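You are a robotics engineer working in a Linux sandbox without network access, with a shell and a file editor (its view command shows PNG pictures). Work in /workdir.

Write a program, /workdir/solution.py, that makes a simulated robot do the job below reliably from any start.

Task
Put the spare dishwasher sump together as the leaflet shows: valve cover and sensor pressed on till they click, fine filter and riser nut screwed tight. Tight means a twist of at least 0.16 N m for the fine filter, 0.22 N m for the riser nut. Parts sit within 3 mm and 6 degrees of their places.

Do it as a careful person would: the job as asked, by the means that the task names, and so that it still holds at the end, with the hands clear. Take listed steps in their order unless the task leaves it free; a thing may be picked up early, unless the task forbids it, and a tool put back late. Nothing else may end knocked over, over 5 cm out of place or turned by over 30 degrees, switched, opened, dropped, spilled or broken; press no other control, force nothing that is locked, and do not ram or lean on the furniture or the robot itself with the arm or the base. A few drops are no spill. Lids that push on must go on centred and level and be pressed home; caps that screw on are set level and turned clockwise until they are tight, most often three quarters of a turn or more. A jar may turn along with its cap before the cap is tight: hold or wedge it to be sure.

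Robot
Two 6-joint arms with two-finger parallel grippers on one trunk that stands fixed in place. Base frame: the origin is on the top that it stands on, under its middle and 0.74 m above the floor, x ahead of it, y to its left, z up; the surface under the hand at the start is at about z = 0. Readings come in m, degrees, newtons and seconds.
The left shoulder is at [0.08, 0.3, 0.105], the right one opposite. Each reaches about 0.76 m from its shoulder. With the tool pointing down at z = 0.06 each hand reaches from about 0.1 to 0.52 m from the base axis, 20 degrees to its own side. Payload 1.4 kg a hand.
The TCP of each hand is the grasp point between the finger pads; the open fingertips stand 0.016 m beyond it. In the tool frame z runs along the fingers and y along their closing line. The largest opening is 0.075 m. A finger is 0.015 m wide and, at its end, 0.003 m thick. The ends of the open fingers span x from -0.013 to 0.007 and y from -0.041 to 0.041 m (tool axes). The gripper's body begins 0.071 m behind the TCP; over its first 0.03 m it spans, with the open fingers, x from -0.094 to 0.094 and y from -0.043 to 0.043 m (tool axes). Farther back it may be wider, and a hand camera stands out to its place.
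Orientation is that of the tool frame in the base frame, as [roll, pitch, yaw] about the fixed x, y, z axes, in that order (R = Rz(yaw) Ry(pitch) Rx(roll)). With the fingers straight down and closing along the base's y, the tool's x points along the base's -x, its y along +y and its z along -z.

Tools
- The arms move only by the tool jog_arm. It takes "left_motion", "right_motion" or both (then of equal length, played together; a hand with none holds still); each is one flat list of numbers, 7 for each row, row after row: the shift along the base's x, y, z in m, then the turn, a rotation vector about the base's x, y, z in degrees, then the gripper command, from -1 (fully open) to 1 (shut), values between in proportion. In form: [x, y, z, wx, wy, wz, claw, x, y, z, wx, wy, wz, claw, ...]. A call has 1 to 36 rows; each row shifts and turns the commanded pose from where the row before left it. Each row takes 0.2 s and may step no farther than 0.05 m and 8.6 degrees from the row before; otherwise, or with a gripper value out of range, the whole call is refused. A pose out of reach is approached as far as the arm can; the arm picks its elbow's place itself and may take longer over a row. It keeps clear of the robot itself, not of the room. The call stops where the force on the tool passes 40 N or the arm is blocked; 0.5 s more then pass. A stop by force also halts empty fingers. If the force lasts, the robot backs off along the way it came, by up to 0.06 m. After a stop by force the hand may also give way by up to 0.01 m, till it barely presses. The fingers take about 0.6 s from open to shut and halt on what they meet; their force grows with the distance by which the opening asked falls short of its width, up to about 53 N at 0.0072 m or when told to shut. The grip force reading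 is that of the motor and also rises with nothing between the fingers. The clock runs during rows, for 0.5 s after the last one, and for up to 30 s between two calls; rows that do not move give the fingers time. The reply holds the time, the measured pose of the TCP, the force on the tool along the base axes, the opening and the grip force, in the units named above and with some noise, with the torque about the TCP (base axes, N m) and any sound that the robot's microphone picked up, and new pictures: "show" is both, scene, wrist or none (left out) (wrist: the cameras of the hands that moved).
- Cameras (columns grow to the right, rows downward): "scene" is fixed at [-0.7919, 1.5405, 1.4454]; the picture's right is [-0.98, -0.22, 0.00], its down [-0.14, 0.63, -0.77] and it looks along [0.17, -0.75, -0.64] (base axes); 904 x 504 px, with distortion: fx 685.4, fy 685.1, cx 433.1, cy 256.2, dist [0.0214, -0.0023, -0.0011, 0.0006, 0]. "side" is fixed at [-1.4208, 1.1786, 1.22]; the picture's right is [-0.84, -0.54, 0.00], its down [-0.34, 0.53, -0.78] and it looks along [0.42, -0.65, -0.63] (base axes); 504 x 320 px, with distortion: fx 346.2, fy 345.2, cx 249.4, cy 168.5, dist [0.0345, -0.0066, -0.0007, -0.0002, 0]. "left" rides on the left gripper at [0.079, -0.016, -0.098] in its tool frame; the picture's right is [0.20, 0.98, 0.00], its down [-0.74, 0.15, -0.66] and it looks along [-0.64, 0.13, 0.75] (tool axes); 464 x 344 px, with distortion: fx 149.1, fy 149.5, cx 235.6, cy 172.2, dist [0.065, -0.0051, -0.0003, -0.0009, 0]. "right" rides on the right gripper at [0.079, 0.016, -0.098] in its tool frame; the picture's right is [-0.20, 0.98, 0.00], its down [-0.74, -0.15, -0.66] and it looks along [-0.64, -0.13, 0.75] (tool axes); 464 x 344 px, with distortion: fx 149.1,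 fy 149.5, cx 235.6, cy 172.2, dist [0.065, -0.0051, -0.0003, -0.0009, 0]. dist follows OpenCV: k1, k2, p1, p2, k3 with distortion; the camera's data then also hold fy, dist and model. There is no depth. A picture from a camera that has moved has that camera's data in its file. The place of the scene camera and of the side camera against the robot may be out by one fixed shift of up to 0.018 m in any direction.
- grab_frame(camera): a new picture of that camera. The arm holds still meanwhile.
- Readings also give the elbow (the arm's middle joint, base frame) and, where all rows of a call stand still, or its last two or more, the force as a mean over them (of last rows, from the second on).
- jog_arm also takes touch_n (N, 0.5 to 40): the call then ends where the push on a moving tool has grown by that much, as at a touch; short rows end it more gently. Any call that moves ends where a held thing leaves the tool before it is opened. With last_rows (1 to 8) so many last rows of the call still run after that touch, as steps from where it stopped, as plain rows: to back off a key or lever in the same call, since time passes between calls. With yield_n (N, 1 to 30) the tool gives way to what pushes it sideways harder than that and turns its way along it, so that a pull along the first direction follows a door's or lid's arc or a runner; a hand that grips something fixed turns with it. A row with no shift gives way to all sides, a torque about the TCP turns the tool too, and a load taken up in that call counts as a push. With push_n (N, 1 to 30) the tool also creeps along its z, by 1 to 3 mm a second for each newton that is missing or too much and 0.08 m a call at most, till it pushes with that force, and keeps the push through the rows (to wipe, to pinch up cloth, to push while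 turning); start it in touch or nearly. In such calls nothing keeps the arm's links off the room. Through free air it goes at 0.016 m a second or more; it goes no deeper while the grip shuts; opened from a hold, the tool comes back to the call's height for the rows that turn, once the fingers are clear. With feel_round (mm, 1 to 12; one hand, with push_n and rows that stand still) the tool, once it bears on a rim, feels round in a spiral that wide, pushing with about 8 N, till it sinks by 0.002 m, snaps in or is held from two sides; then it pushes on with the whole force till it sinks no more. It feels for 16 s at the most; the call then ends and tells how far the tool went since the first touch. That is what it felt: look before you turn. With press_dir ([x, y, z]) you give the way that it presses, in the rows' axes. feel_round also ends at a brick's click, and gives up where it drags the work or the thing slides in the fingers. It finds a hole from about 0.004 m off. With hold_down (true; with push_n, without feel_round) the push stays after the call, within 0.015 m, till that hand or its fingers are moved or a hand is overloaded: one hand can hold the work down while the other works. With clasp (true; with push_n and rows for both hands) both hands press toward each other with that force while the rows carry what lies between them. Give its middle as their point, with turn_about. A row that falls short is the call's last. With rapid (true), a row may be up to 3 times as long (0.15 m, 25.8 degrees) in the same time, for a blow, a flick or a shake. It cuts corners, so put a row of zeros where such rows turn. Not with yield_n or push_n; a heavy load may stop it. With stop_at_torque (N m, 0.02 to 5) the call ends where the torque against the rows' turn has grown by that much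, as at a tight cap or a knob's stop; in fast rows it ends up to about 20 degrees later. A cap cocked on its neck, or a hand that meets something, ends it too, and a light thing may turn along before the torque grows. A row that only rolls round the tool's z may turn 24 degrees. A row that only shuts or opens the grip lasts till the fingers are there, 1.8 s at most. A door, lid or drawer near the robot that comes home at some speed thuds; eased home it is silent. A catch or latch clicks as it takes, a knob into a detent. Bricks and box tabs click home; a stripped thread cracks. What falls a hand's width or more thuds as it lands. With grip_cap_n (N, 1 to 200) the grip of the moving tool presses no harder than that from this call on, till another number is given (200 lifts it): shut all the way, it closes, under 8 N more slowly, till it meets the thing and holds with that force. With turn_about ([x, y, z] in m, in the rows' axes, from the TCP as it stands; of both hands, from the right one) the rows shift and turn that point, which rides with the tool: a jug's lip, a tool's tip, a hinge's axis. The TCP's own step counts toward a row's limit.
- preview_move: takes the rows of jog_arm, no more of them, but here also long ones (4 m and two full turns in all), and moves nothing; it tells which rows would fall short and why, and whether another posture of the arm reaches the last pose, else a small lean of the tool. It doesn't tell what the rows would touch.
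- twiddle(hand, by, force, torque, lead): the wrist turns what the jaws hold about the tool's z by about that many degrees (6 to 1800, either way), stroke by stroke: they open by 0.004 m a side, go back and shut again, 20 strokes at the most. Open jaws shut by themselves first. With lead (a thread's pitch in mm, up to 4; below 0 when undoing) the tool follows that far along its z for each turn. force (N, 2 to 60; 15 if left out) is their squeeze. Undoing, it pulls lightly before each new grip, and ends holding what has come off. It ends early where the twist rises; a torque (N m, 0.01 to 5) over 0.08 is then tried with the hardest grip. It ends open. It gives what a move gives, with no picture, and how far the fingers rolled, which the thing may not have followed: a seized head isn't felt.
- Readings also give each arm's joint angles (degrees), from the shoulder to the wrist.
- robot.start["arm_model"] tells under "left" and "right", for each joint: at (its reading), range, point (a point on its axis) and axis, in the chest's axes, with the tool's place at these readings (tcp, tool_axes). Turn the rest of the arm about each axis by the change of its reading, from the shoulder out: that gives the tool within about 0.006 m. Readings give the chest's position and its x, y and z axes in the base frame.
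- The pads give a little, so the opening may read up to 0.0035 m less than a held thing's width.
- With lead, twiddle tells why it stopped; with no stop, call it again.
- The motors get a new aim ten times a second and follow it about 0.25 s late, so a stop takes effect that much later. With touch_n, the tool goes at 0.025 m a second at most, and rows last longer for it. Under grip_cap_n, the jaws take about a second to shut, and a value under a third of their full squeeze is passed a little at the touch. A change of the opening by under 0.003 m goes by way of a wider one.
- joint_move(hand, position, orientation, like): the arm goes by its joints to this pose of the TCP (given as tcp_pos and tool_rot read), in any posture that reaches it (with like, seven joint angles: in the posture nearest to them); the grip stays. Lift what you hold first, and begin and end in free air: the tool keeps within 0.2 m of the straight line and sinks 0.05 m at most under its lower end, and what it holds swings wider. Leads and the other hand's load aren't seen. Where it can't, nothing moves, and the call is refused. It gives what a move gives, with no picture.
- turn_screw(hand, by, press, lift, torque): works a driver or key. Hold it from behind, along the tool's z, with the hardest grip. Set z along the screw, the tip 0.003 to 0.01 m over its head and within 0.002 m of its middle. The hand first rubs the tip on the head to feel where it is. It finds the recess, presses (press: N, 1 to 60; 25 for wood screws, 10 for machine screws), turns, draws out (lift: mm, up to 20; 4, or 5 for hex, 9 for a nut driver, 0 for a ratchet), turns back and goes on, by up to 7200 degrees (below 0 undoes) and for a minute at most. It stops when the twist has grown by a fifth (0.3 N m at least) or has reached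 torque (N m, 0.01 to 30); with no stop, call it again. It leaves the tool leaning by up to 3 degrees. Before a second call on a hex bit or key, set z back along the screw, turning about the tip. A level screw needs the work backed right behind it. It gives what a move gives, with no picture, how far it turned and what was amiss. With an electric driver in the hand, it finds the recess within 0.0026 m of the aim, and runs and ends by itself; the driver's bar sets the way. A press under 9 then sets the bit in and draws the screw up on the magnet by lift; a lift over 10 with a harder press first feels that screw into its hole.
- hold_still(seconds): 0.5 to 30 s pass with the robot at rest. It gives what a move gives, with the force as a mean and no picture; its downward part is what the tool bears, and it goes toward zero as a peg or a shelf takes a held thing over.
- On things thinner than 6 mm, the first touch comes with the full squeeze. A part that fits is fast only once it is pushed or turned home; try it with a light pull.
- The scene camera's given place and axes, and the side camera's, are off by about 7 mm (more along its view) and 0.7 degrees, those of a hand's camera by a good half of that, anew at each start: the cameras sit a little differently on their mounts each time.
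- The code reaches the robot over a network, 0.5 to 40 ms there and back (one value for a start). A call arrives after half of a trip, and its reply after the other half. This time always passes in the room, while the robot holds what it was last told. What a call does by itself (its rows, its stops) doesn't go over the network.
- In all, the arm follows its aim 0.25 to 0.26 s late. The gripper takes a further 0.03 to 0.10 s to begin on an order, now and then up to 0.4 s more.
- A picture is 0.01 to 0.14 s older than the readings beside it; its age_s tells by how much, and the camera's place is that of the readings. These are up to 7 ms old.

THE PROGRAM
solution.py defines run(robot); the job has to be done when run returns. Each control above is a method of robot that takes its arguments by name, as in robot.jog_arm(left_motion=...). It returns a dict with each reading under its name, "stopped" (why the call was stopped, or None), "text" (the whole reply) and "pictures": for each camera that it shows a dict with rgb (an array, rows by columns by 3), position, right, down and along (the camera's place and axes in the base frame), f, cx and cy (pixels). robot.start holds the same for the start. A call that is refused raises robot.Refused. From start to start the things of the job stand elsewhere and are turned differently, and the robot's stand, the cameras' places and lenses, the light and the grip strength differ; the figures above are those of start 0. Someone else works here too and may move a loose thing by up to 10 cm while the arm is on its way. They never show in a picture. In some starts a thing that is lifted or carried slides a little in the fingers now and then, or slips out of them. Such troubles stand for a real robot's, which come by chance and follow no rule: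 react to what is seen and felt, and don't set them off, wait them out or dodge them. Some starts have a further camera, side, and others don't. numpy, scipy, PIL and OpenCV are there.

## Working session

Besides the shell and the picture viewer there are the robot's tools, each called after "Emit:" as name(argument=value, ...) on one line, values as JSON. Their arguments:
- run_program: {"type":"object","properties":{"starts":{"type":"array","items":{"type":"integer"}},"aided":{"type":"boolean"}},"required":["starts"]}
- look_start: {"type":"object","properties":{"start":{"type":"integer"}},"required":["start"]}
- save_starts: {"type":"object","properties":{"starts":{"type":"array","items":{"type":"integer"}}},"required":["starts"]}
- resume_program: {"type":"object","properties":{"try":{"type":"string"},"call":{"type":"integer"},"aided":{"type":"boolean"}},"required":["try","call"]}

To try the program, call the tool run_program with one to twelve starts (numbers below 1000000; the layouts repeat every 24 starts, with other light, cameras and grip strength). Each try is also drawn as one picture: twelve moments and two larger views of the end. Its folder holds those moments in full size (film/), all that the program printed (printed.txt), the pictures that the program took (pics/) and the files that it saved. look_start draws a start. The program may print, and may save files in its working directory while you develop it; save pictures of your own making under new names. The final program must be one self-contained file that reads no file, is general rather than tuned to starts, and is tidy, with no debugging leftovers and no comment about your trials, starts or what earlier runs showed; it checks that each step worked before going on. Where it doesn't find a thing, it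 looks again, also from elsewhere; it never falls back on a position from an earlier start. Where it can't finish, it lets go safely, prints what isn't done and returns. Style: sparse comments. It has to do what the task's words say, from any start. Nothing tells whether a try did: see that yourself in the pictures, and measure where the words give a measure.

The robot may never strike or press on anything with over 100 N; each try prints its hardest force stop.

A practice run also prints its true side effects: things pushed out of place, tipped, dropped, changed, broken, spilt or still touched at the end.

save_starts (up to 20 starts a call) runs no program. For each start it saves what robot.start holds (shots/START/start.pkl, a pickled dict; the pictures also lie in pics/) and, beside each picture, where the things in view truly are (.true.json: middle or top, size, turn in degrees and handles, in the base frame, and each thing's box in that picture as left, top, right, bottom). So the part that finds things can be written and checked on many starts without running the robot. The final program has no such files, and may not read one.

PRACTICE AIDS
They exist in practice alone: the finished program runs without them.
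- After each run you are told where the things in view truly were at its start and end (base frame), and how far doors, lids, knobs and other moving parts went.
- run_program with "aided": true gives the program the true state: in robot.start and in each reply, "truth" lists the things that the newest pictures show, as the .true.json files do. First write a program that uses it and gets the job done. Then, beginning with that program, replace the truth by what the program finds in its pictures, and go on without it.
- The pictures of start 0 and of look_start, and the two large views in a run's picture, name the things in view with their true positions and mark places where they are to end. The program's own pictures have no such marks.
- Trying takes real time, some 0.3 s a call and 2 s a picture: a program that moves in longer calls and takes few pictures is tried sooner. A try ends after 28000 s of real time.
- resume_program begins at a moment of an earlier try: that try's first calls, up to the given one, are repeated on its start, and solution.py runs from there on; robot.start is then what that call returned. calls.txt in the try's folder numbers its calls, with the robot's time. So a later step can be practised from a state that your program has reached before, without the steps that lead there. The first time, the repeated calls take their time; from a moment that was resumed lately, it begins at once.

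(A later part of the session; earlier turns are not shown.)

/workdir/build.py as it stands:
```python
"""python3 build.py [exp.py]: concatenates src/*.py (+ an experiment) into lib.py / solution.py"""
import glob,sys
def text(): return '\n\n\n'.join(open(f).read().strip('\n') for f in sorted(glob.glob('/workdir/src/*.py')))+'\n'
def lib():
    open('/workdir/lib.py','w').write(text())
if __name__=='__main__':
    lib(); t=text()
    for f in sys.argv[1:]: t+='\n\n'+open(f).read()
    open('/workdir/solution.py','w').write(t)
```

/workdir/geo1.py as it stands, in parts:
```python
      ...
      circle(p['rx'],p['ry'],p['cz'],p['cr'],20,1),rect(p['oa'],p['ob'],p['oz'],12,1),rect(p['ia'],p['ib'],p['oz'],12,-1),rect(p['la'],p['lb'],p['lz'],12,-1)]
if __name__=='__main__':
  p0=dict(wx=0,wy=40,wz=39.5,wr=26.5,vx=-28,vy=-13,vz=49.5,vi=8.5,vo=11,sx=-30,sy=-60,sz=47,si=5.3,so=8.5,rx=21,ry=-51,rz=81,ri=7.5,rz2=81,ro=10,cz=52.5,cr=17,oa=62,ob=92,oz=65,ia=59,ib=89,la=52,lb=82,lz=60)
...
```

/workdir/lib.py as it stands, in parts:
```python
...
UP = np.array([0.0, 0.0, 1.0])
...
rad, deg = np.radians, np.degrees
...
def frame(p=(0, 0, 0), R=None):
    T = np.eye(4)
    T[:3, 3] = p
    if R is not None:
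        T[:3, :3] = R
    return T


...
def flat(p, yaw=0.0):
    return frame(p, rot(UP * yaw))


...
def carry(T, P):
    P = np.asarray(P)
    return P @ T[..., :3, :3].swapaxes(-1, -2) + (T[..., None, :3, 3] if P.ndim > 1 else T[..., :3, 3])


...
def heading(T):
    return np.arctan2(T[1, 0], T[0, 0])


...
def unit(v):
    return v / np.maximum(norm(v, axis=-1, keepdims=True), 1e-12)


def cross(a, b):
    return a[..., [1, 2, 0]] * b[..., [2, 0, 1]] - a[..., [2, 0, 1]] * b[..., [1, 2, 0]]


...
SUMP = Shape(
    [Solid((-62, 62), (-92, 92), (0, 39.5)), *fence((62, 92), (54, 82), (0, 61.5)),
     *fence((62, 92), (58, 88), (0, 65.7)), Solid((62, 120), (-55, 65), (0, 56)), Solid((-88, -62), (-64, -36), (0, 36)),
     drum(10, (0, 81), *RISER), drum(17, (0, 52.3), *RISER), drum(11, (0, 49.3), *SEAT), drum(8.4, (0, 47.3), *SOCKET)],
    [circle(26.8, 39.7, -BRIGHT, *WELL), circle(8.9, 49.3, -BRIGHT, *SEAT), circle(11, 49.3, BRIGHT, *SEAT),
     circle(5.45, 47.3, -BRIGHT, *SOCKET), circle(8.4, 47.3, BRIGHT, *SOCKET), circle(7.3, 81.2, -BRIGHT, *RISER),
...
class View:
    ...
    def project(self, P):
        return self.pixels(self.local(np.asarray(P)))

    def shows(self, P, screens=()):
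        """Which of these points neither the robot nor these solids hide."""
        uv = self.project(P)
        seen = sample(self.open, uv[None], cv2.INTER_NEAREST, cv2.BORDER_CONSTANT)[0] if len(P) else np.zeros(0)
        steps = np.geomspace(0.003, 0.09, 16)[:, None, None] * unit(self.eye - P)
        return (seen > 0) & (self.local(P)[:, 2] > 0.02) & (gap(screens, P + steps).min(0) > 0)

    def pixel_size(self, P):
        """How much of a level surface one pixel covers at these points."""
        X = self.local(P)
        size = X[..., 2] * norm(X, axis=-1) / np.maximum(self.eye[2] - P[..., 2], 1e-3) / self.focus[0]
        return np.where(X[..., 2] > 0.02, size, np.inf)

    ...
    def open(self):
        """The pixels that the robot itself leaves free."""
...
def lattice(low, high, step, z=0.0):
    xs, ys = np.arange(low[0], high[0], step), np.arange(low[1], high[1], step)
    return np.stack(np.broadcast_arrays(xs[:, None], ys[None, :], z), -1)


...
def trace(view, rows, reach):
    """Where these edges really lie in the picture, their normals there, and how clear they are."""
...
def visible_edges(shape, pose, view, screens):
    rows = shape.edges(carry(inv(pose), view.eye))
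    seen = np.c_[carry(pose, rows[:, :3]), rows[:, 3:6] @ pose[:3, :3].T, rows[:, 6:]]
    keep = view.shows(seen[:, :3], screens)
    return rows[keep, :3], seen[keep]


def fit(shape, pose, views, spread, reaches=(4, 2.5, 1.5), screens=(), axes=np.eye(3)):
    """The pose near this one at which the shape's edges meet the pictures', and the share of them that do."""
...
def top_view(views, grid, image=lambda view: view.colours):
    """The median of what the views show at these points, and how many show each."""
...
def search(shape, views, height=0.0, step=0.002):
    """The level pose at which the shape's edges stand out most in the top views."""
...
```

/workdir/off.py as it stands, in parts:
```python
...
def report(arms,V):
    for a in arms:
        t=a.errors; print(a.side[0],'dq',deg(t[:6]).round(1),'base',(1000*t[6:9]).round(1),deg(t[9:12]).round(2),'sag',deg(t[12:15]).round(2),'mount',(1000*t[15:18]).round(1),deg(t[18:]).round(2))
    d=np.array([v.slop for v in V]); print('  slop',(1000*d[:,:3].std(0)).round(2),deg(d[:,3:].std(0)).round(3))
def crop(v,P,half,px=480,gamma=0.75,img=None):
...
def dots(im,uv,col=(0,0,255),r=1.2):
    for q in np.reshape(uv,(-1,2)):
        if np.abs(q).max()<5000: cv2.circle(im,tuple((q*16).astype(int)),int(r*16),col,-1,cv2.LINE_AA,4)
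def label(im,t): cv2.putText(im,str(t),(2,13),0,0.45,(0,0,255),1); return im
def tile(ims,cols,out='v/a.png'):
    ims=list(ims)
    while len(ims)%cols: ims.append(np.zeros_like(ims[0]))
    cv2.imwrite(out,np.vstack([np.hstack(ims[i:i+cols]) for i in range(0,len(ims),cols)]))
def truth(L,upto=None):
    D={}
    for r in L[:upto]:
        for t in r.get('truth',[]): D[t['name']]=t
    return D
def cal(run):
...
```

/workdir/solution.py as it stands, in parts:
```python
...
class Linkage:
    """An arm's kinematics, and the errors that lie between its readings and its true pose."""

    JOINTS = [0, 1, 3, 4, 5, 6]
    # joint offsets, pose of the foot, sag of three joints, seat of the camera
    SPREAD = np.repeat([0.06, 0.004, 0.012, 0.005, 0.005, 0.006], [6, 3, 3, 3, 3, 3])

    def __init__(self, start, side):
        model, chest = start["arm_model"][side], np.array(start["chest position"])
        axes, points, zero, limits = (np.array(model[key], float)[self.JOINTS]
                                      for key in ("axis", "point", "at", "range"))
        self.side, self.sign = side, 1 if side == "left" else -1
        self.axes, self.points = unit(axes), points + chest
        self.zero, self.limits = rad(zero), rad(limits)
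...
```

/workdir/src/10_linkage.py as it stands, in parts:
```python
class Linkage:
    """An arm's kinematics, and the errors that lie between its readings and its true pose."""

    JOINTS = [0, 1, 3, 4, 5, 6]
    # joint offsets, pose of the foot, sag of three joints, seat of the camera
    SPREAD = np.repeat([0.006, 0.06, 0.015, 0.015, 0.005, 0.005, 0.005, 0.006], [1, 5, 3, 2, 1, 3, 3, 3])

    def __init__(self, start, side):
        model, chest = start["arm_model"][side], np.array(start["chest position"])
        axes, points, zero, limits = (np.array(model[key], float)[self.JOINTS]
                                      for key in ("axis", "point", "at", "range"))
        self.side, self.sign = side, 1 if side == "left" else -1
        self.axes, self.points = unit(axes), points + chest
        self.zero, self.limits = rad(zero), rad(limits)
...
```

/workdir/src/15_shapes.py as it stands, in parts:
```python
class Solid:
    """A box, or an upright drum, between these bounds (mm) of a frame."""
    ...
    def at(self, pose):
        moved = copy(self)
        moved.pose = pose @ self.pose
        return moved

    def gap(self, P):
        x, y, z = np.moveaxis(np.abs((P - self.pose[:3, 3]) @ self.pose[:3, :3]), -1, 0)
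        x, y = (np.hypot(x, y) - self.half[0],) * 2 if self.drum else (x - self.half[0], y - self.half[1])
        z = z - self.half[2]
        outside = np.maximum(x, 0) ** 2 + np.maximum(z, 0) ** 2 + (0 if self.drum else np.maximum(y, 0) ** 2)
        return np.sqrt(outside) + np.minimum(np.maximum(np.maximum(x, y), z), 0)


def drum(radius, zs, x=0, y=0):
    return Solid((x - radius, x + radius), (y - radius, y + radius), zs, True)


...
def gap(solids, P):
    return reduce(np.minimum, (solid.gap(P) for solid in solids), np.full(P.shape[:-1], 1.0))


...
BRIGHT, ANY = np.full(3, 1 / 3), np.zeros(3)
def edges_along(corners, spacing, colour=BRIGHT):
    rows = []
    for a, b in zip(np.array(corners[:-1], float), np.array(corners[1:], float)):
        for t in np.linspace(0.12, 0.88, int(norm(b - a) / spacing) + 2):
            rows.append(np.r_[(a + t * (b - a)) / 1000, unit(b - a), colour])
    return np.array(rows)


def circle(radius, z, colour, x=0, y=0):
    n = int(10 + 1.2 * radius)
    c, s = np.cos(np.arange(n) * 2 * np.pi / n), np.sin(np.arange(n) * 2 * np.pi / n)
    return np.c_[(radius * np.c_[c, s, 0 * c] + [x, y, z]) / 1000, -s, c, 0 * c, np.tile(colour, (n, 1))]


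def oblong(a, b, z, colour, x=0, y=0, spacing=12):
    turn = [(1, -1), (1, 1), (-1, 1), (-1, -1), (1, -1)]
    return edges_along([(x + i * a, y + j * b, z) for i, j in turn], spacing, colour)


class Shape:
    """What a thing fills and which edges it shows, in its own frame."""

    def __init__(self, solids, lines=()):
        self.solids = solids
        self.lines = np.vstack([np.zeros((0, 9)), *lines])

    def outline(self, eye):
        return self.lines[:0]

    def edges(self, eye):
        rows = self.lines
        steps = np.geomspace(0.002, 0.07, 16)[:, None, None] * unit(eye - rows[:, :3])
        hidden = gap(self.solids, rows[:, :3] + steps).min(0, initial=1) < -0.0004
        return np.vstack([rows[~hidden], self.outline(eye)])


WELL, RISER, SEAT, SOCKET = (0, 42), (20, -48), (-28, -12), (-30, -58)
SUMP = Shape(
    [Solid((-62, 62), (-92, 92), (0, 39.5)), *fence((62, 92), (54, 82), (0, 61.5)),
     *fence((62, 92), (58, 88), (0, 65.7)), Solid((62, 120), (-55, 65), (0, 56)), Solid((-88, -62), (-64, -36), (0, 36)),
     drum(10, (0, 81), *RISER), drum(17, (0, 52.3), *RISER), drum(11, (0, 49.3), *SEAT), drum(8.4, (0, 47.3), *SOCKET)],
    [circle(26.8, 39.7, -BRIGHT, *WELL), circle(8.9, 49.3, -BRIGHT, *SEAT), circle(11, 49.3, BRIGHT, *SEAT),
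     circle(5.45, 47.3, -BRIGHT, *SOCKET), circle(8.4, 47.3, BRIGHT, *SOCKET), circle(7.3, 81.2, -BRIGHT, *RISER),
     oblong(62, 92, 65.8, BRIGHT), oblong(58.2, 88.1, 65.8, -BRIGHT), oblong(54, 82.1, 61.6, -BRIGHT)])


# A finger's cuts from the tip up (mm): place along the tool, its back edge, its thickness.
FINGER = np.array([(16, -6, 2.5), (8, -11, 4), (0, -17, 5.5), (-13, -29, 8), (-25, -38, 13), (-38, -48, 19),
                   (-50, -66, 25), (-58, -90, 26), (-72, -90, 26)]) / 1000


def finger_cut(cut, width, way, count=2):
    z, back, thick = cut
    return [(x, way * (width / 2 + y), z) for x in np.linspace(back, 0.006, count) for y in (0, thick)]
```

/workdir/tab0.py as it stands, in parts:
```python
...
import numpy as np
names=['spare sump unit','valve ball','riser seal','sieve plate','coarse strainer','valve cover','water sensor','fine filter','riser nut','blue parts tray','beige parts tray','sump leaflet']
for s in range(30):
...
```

View /workdir/v/a.png

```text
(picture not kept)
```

```bash
cd /workdir
python3 - <<'EOF'
s=open('/workdir/src/10_linkage.py').read()
s=s.replace("np.repeat([0.06, 0.004, 0.012, 0.005, 0.005, 0.006], [6, 3, 3, 3, 3, 3])","np.repeat([0.006, 0.06, 0.015, 0.015, 0.005, 0.005, 0.005, 0.006], [1, 5, 3, 2, 1, 3, 3, 3])")
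open('/workdir/src/10_linkage.py','w').write(s)
EOF
rm -f runs/008*/cal.pkl; python3 -c "
from off import *
for run in sorted(glob.glob('runs/008*')):
    run=run[5:]; L,arms,V=cal(run); report(arms,V); t=truth(L)['spare sump unit']
    T=search(SUMP,V,step=0.004); out=[]
    for W in (V,[v for v in V if v.arm is arms[0]],[v for v in V if v.arm is arms[1]]):
        T2,s=fit(SUMP,T,W,[0.005,0.005,0.001,0.003,0.003,0.05]); out.append(((1000*T2[:3,3]).round(1),round(deg(heading(T2)),1),round(s,2)))
    print(run,t['centre'],t['yaw']+90,*out)
"
```

```text
l dq [-0.1  0.3  0.5 -1.2 -2.2  0.9] base [ 4.6 -0.2 -0.8] [ 0.16 -1.1   0.1 ] sag [0.04 0.04 0.47] mount [-6.3  3.1  1.1] [-0.24 -0.06 -0.03]
r dq [-0.1  0.4 -0.1 -1.7  2.3  2. ] base [-4.6  0.2 -0.9] [ 0.12 -1.18 -0.07] sag [0.05 0.11 0.44] mount [1.4 1.7 1.2] [-0.04 -0.15  0.  ]
  slop [0.34 0.41 0.23] [0.076 0.045 0.128]
008_start24 [0.319, 0.159, 0.041] -1.0 (array([304.6, 154.8,   0.1]), np.float64(-2.0), np.float64(0.89)) (array([304.6, 154.9,   0.1]), np.float64(-2.0), np.float64(0.95)) (array([304.8, 154.8,  -0.2]), np.float64(-2.0), np.float64(0.72))
l dq [-0.   0.1  0.8  5.  -0.7  2.6] base [19.6  0.7 -3.5] [ 0.06 -0.76  0.  ] sag [0.05 0.04 0.63] mount [-0.1  1.6  1.5] [-0.1  -0.18 -0.04]
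r dq [ 0.   0.   0.2 -3.2  0.8  0.3] base [-19.6  -0.7  -0.5] [-0.09 -0.75  0.  ] sag [ 0.05 -0.01  0.36] mount [-0.6 -4.9 -3. ] [-0.35  0.06  0.05]
  slop [0.4  0.36 0.29] [0.07  0.064 0.106]
008_start26 [0.295, 0.152, 0.041] -5.0 (array([270.8, 150.5,   0.2]), np.float64(-4.7), np.float64(0.83)) (array([270.7, 150.6,   0.2]), np.float64(-4.8), np.float64(0.89)) (array([271. , 150. ,   0.4]), np.float64(-4.6), np.float64(0.67))
l dq [ 0.2 -0.   0.3 -0.8  0.3 -1.4] base [ 7.4 -1.8 -2.8] [ 0.08 -1.01 -0.13] sag [0.05 0.06 0.33] mount [ 1.  -1.5 -6. ] [0.17 0.06 0.03]
r dq [ 0.3  0.2 -0.1 -3.6  2.5  1.2] base [-7.4  1.8 -1. ] [ 0.11 -0.87  0.2 ] sag [0.05 0.11 0.3 ] mount [ 5.1  1.9 -5.5] [ 0.38 -0.56 -0.  ]
  slop [0.29 0.25 0.33] [0.075 0.055 0.125]
008_start30 [0.295, -0.202, 0.041] 3.0 (array([ 281.4, -204. ,    0.1]), np.float64(2.4), np.float64(0.9)) (array([ 281.8, -205.1,   -0.1]), np.float64(2.5), np.float64(0.84)) (array([ 281.4, -204. ,    0. ]), np.float64(2.4), np.float64(0.92))
l dq [-0.1 -0.4  0.2  0.4 -0.4 -2.1] base [-1.2 -0.2 -2.5] [-0.01 -0.34  0.07] sag [0.05 0.01 0.53] mount [ 1.   1.7 -3.5] [-0.09 -0.32  0.  ]
r dq [-0.1 -0.1  0.   1.3 -1.1 -1.3] base [ 1.2  0.2 -4.6] [-0.15 -0.7  -0.1 ] sag [0.05 0.02 0.45] mount [-2.9  3.1 -0.9] [ 0.57 -0.23 -0.05]
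  slop [0.35 0.34 0.18] [0.073 0.047 0.132]
008_start33 [0.352, 0.191, 0.041] 0.0 (array([329. , 192.4,   0.1]), np.float64(0.0), np.float64(0.82)) (array([329. , 192.4,   0.2]), np.float64(0.0), np.float64(0.93)) (array([329.1, 192. ,  -0.1]), np.float64(-0.1), np.float64(0.58))
l dq [ 0.   0.4  0.4 -0.   2.3 -0.6] base [ 5.3  0.2 -1.1] [-0.13 -1.29 -0.  ] sag [0.05 0.13 0.4 ] mount [ 1.8  0.3 -0.6] [-0.35 -0.17  0.  ]
r dq [-0.  -0.6  0.8 -3.5 -2.   0.8] base [-5.3 -0.2  0.2] [-0.31 -0.28 -0.01] sag [0.04 0.   0.39] mount [ 1.1  2.8 -4.6] [-0.37  0.09 -0.02]
  slop [0.36 0.31 0.21] [0.082 0.05  0.128]
008_start38 [0.323, 0.159, 0.041] -5.0 (array([305.7, 166. ,   0.2]), np.float64(-4.6), np.float64(0.92)) (array([305.7, 166. ,   0.2]), np.float64(-4.6), np.float64(0.94)) (array([306.2, 167.3,  -0.2]), np.float64(-4.9), np.float64(0.85))
l dq [-0.1  0.1  0.8 -2.3 -1.5  0.9] base [-1.7  3.4  0.4] [ 0.37 -0.97  0.1 ] sag [0.04 0.01 0.55] mount [ 0.7 -0.5 -3.1] [-0.04 -0.51 -0.  ]
r dq [-0.1 -0.1 -0.3 -0.6 -0.3  3.6] base [ 1.7 -3.4 -2.8] [-0.06 -0.72 -0.05] sag [0.04 0.13 0.4 ] mount [ 2.3  0.6 -3.5] [ 0.26 -0.42  0.03]
  slop [0.34 0.27 0.24] [0.083 0.051 0.117]
008_start41 [0.316, -0.127, 0.041] 0.0 (array([ 300.7, -127.7,    0. ]), np.float64(-0.1), np.float64(0.85)) (array([ 300.9, -127.7,    0.1]), np.float64(-0.1), np.float64(0.79)) (array([ 300.6, -127.7,    0. ]), np.float64(-0.1), np.float64(0.89))
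```

```bash
cd /workdir
cat > geo3.py <<'EOF'
from off import *
L,arms,V=cal('008_start41'); ims=[]; t=truth(L)
c=np.array(t['sieve plate']['centre'])
for z in (0.015,0.018,0.030,0.035):
    g=lattice(c[:2]-0.11,c[:2]+0.11,0.00055,z)[::-1,::-1][:400,:400]
    W=sorted([v for v in V if v.shows(c[None])[0]],key=lambda v:v.pixel_size(c))[:7]
    ims.append(label(np.ascontiguousarray((255*(top_view(W,g)[0][...,::-1].clip(0,255)/255)**0.9).astype(np.uint8)),z))
for v in W[:4]: ims.append(crop(v,c,0.11,400,0.9)[0])
tile(ims,4)
print(t['sieve plate'])
for run in sorted(glob.glob('runs/008*')):
    L,arms,V=cal(run[5:]); t=truth(L)
    for a in arms:
        W=[v for v in V if v.arm is a]; w=np.array([[np.median(x[v.wood>0]) for x in (*v.tints,v.light)] for v in W]); f=np.array([v.colours[290:320,200:260].mean((0,1)) for v in W])
        print(run[-2:],a.side[0],'wood',w.mean(0).round(2),w.std(0).round(2),'body',f.mean(0).round(),np.log(f[:,:2]/f[:,1:]).mean(0).round(2))
EOF
python3 geo3.py
```

```text
{'name': 'sieve plate', 'centre': [0.388, 0.148, 0.024], 'size': [0.174, 0.114, 0.02], 'yaw': -127.0, 'tilt': 4, 'foot_top_z': [0.008, 0.041]}
24 l wood [0.45 0.38 4.52] [0.03 0.04 0.14] body [39. 37. 35.] [0.05 0.06]
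24 r wood [0.48 0.41 4.39] [0.01 0.02 0.11] body [36. 34. 32.] [0.05 0.07]
26 l wood [0.37 0.3  4.48] [0.02 0.03 0.19] body [42. 44. 46.] [-0.05 -0.03]
26 r wood [0.38 0.31 4.43] [0.02 0.02 0.11] body [34. 37. 40.] [-0.08 -0.06]
30 l wood [0.5  0.4  4.34] [0.02 0.02 0.12] body [34. 32. 31.] [0.08 0.05]
30 r wood [0.47 0.35 4.41] [0.03 0.03 0.16] body [25. 24. 25.] [ 0.03 -0.02]
33 l wood [0.42 0.33 4.7 ] [0.03 0.02 0.11] body [35. 34. 34.] [0.04 0.02]
33 r wood [0.38 0.32 4.71] [0.02 0.02 0.13] body [51. 53. 54.] [-0.03 -0.02]
38 l wood [0.46 0.36 4.36] [0.03 0.03 0.13] body [30. 29. 28.] [0.05 0.03]
38 r wood [0.43 0.32 4.35] [0.01 0.02 0.13] body [25. 26. 27.] [-0.02 -0.04]
41 l wood [0.47 0.41 4.46] [0.02 0.02 0.09] body [38. 34. 29.] [0.13 0.16]
41 r wood [0.46 0.39 4.45] [0.02 0.03 0.17] body [29. 26. 24.] [0.09 0.11]
```

View /workdir/v/a.png

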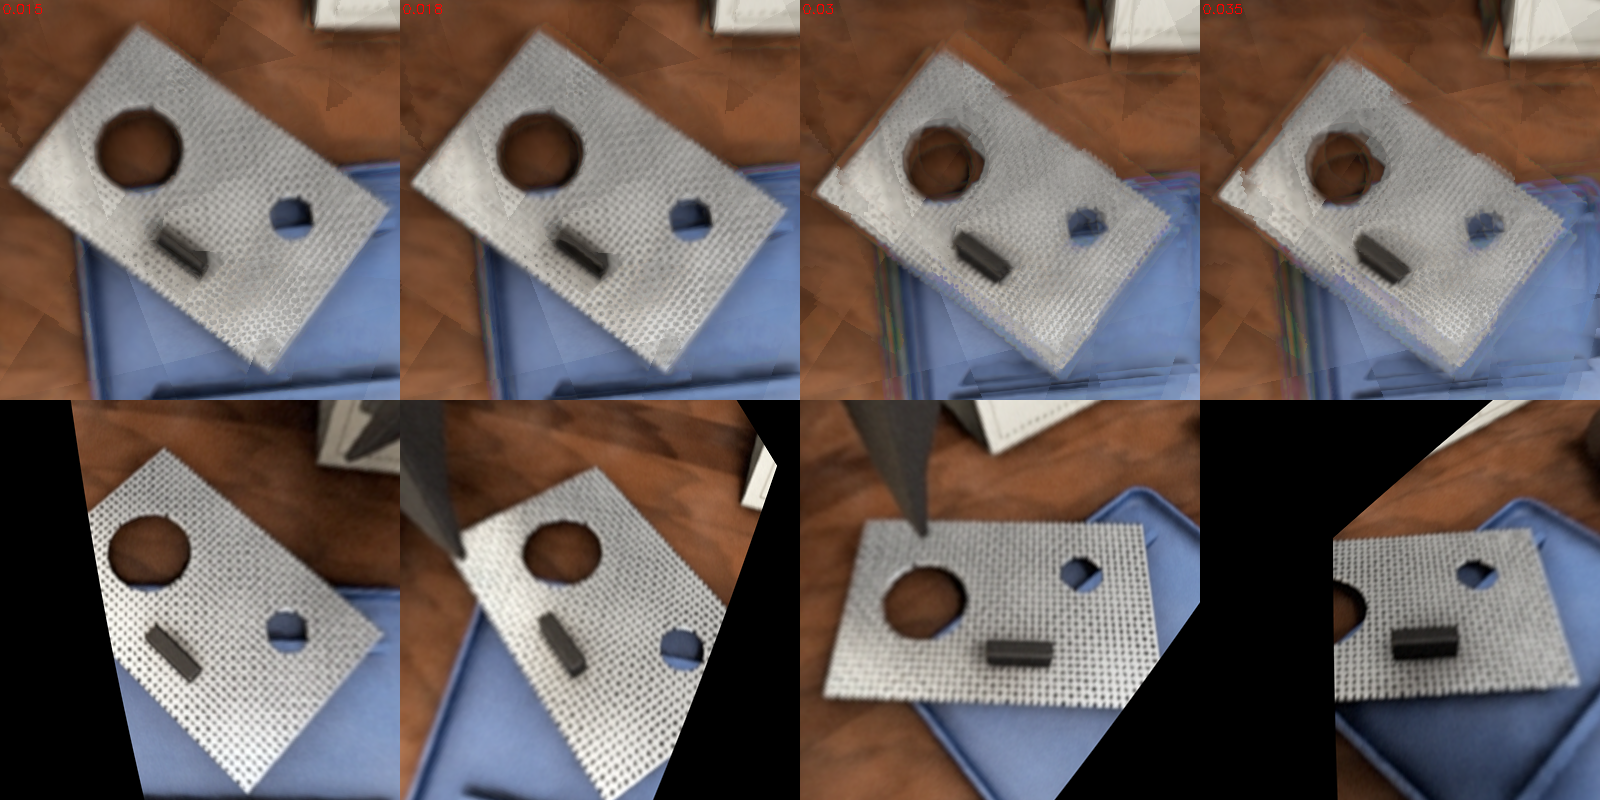

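```bash
cd /workdir && python3 - <<'EOF'
s=open('/workdir/src/15_shapes.py').read()
old=s[s.index("class Shape:"):s.index("WELL, RISER")]
new='''class Shape:
    """What a thing fills and which edges it shows, in its own frame."""

    def __init__(self, solids, lines=()):
        self.solids = solids
        self.lines = np.vstack([np.zeros((0, 9)), *lines])

    def outline(self, eye):
        return self.lines[:0]

    def edges(self, eye):
        rows = np.vstack([self.lines, self.outline(eye)])
        steps = np.geomspace(0.002, 0.07, 16)[:, None, None] * unit(eye - rows[:, :3])
        return rows[gap(self.solids, rows[:, :3] + steps).min(0, initial=1) > -0.0004]


class Turned(Shape):
    """A stack of drums, each (radius, bottom, top) in mm."""

    def __init__(self, steps, colour, lines=(), extras=()):
        super().__init__([drum(r, zs) for r, *zs in steps] + list(extras), lines)
        self.steps, self.colour = np.array(steps, float), colour
        self.radius, self.height = self.steps[:, 0].max() / 1000, self.steps[-1, 2] / 1000
        self.rims = np.vstack([circle(r, z, colour) for r, *zs in steps for z in zs])

    def covers(self, eye, P):
        """Whether the lines of sight through these points meet the part."""
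        way, met = P - eye, False
        for r, low, high in self.steps / 1000:
            ends = np.sort((np.array([[low], [high]]) - eye[2]) / (way[:, 2] + 1e-12), axis=0)
            nearest = np.clip(-way[:, :2] @ eye[:2] / (way[:, :2] ** 2).sum(1), *ends)
            met = met | (norm(eye[:2] + nearest[:, None] * way[:, :2], axis=1) < r)
        return met

    def outline(self, eye):
        rows = [self.rims]
        for (r, low, high), way in product(self.steps, (-1, 1)):
            a = np.arctan2(eye[1], eye[0]) + way * np.arccos(min(1, r / 1000 / norm(eye[:2])))
            rows.append(edges_along([(r * np.cos(a), r * np.sin(a), z) for z in (low, high)], 5, self.colour))
        rows = np.vstack(rows)
        aside = 0.0004 * unit(cross(eye - rows[:, :3], rows[:, 3:6]))
        side = self.covers(eye, rows[:, :3] + aside) * 1 - self.covers(eye, rows[:, :3] - aside)
        rows[:, 3:6] *= side[:, None]
        return rows[side != 0]


class Ball(Turned):
    def __init__(self, radius, colour):
        heights = np.linspace(0, 2 * radius, 8)
        super().__init__([(np.sqrt(a * (2 * radius - b)), a, b) for a, b in zip(heights[1:], heights[:-1])], colour)


'''
new=new[:new.index("class Ball")]+'''class Ball(Turned):
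    def edges(self, eye):
        middle = UP * self.radius
        R = Rotation.align_vectors([unit(eye - middle)], [UP])[0].as_matrix()
        rows = circle(1000 * self.radius, 0, self.colour)
        return np.c_[middle + rows[:, :3] @ R.T, rows[:, 3:6] @ R.T, rows[:, 6:]]


'''
s=s.replace(old,new)
open('/workdir/src/15_shapes.py','w').write(s)
EOF
cat > geo4.py <<'EOF'
from off import *
from scipy.optimize import least_squares
RED,ORANGE,YELLOW,GREEN,BLUE=np.array([(1,-1,0),(1,0,-1),(0.3,0.7,-1),(-1,1,0),(-1,0,1)])*0.7
M={
'sieve plate':(dict(a=57,b=87,wx=0,wy=42,wr=24.5,rx=20,ry=-48,rr=12,hx=-34,hy=-12,ha=4,hb=15,hz=20),lambda p: Shape([Solid((p['hx']-p['ha'],p['hx']+p['ha']),(p['hy']-p['hb'],p['hy']+p['hb']),(0,p['hz']))],[oblong(p['a'],p['b'],2,BRIGHT,spacing=8),circle(p['wr'],2,-BRIGHT,p['wx'],p['wy']),circle(p['rr'],2,-BRIGHT,p['rx'],p['ry']),oblong(p['ha'],p['hb'],2,-BRIGHT,p['hx'],p['hy'],5),oblong(p['ha'],p['hb'],p['hz'],-BRIGHT,p['hx'],p['hy'],5)])),
'riser seal':(dict(r=17,h=9,b=11.5),lambda p:Turned([(p['r'],0,p['h'])],RED,[circle(p['b'],p['h'],-RED)])),
'valve ball':(dict(r=8),lambda p:Ball([(p['r'],0,2*p['r'])],ORANGE)),
'valve cover':(dict(r=15,h=16.5),lambda p:Turned([(p['r'],0,p['h'])],YELLOW)),
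'water sensor':(dict(s=5,z=7,r=8,h=19,b=4),lambda p:Turned([(p['s'],0,p['z']),(p['r'],p['z'],p['h'])],GREEN,[circle(p['b'],p['h'],-GREEN)])),
'riser nut':(dict(r=18.7,h=18,b=11.5),lambda p:Turned([(p['r'],0,p['h'])],-BRIGHT,[circle(p['b'],p['h'],-BRIGHT)])),
'fine filter':(dict(s=23.5,z=48,f=29.5,z2=51,r=27.5,h=68,b=21),lambda p:Turned([(p['s'],0,p['z']),(p['f'],p['z'],p['z2']),(p['r'],p['z2'],p['h'])],ANY,[circle(p['b'],p['h'],-BRIGHT)])),
'coarse strainer':(dict(s=18,z=34,r=25,h=37),lambda p:Turned([(p['s'],0,p['z']),(p['r'],p['z'],p['h'])],BLUE,[],[Solid((-16,16),(-3.5,3.5),(37,50))])),
}
def gauge(L,V):
    t=truth(L)['spare sump unit']; T0=flat(np.r_[t['centre'][:2],0],rad(t['yaw']+90))@frame((-0.0155,0,0))
    best=max((fit(SUMP,frame((dx,dy,0))@T0,V,[0.01,0.01,0.001,0.003,0.003,0.05],(8,4,2,1.5)) for dx in (-0.008,0,0.008) for dy in (-0.005,0.005)),key=lambda f:f[1])[0]
    return frame(best[:3,3]*[1,1,0]-T0[:3,3]),best
if __name__=='__main__':
  D=[cal(r) for r in ('008_start24','008_start33','008_start38','008_start41')]; G=[gauge(L,V) for L,a,V in D]; ims=[]
  for name,(p0,mk) in M.items():
    names=list(p0); x=np.array([p0[k] for k in names],float); sets=[]
    for (L,arms,V),(g,S) in zip(D,G):
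        t=truth(L)[name]
        if t['tilt']>10: continue
        c=carry(g,t['centre']); z=t['foot_top_z'][0] if 'plate' not in name else c[2]-0.01
        W=sorted([v for v in V if v.shows(c[None],[s.at(S) for s in SUMP.solids])[0]],key=lambda v:v.pixel_size(c))[:9]
        sp=[0.005,0.005,0.0005,0.005,0.005,0.03] if 'plate' not in name else [0.005,0.005,0.005,0.05,0.05,0.05]
        T,s=max((fit(mk(p0),flat((c[0]+dx,c[1]+dy,z),rad(t['yaw']+90*('plate' in name))),W,sp,(6,4,2,1.5)) for dx in (-0.004,0.004) for dy in (-0.004,0.004)),key=lambda f:f[1]); sets.append([T,W,sp,s,z])
    for it in range(3):
        sh=mk(dict(zip(names,x))); O=[]
        for k,e in enumerate(sets):
            e[0],e[3]=fit(sh,e[0],e[1],e[2],(2,1.5))
            for v in e[1]:
                P,rows=visible_edges(sh,e[0],v,()); 
                if len(P): q,n,c=trace(v,rows,2); O.append((k,v,q,n,c))
        def res(y):
            sh=mk(dict(zip(names,y))); d=y[len(x):].reshape(-1,3); r=[(y[:len(x)]-[p0[k] for k in names])/1.5,(d/([3,3,0.3] if 'plate' not in name else 3)).ravel()]
            for k,v,q,n,c in O:
                T=frame(d[k]/1000)@sets[k][0]; uv=v.project(carry(T,sh.edges(carry(inv(T),v.eye))[:,:3])); j=norm(uv-q[:,None],axis=-1).argmin(1); r.append(((uv[j]-q)*n).sum(1)*c/0.5)
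            return np.concatenate(r)
        y=least_squares(res,np.r_[x,np.zeros(3*len(sets))],loss='cauchy',max_nfev=5).x; x=y[:len(x)]
        for e,d in zip(sets,y[len(x):].reshape(-1,3)): e[0]=frame(d/1000)@e[0]
    print(name,dict(zip(names,x.round(1).tolist())),[(round(float(e[3]),2),round(1000*float(e[0][2,3]-e[4]),1)) for e in sets])
    for e in sets[:3]:
        v=e[1][2]; im,f=crop(v,carry(e[0],[0,0,getattr(sh,'height',0)/2]),getattr(sh,'radius',0.06)*1.9,260); dots(im,f(visible_edges(sh,e[0],v,())[1][:,:3]),(255,0,255),1); ims.append(im)
  tile(ims,6)
EOF
python3 geo4.py
```

```text
sieve plate {'a': 56.9, 'b': 87.5, 'wx': 0.1, 'wy': 41.9, 'wr': 24.5, 'rx': 20.1, 'ry': -48.1, 'rr': 12.0, 'hx': -33.7, 'hy': -12.8, 'ha': 3.3, 'hb': 16.2, 'hz': 21.6} [(0.86, -0.4), (0.87, -1.3), (0.88, -1.0), (0.88, -0.5)]
riser seal {'r': 17.1, 'h': 2.1, 'b': 11.0} [(0.93, 5.6), (0.85, 4.9), (0.93, 5.2), (0.92, 4.6)]
valve ball {'r': 7.5} [(0.76, 1.6), (0.96, 1.5), (0.78, 1.4), (0.9, 2.4)]
valve cover {'r': 14.7, 'h': 14.5} [(0.78, 1.0), (0.77, 1.0), (0.92, 1.0), (0.8, 1.0)]
water sensor {'s': 6.0, 'z': 8.9, 'r': 7.6, 'h': 14.8, 'b': 3.0} [(0.73, 3.8), (0.65, 3.9)]
riser nut {'r': 18.7, 'h': 15.5, 'b': 11.7} [(0.72, 1.0), (0.6, 1.6), (0.8, 1.9), (0.82, 2.0)]
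fine filter {'s': 24.4, 'z': 47.8, 'f': 29.7, 'z2': 49.8, 'r': 26.7, 'h': 64.7, 'b': 20.4} [(0.88, 2.7), (0.87, 2.9), (0.86, 2.5), (0.88, 2.6)]
coarse strainer {'s': 18.9, 'z': 28.9, 'r': 25.2, 'h': 30.6} [(0.87, 2.5), (0.82, 2.4), (0.9, 2.5), (0.65, 2.4)]
```

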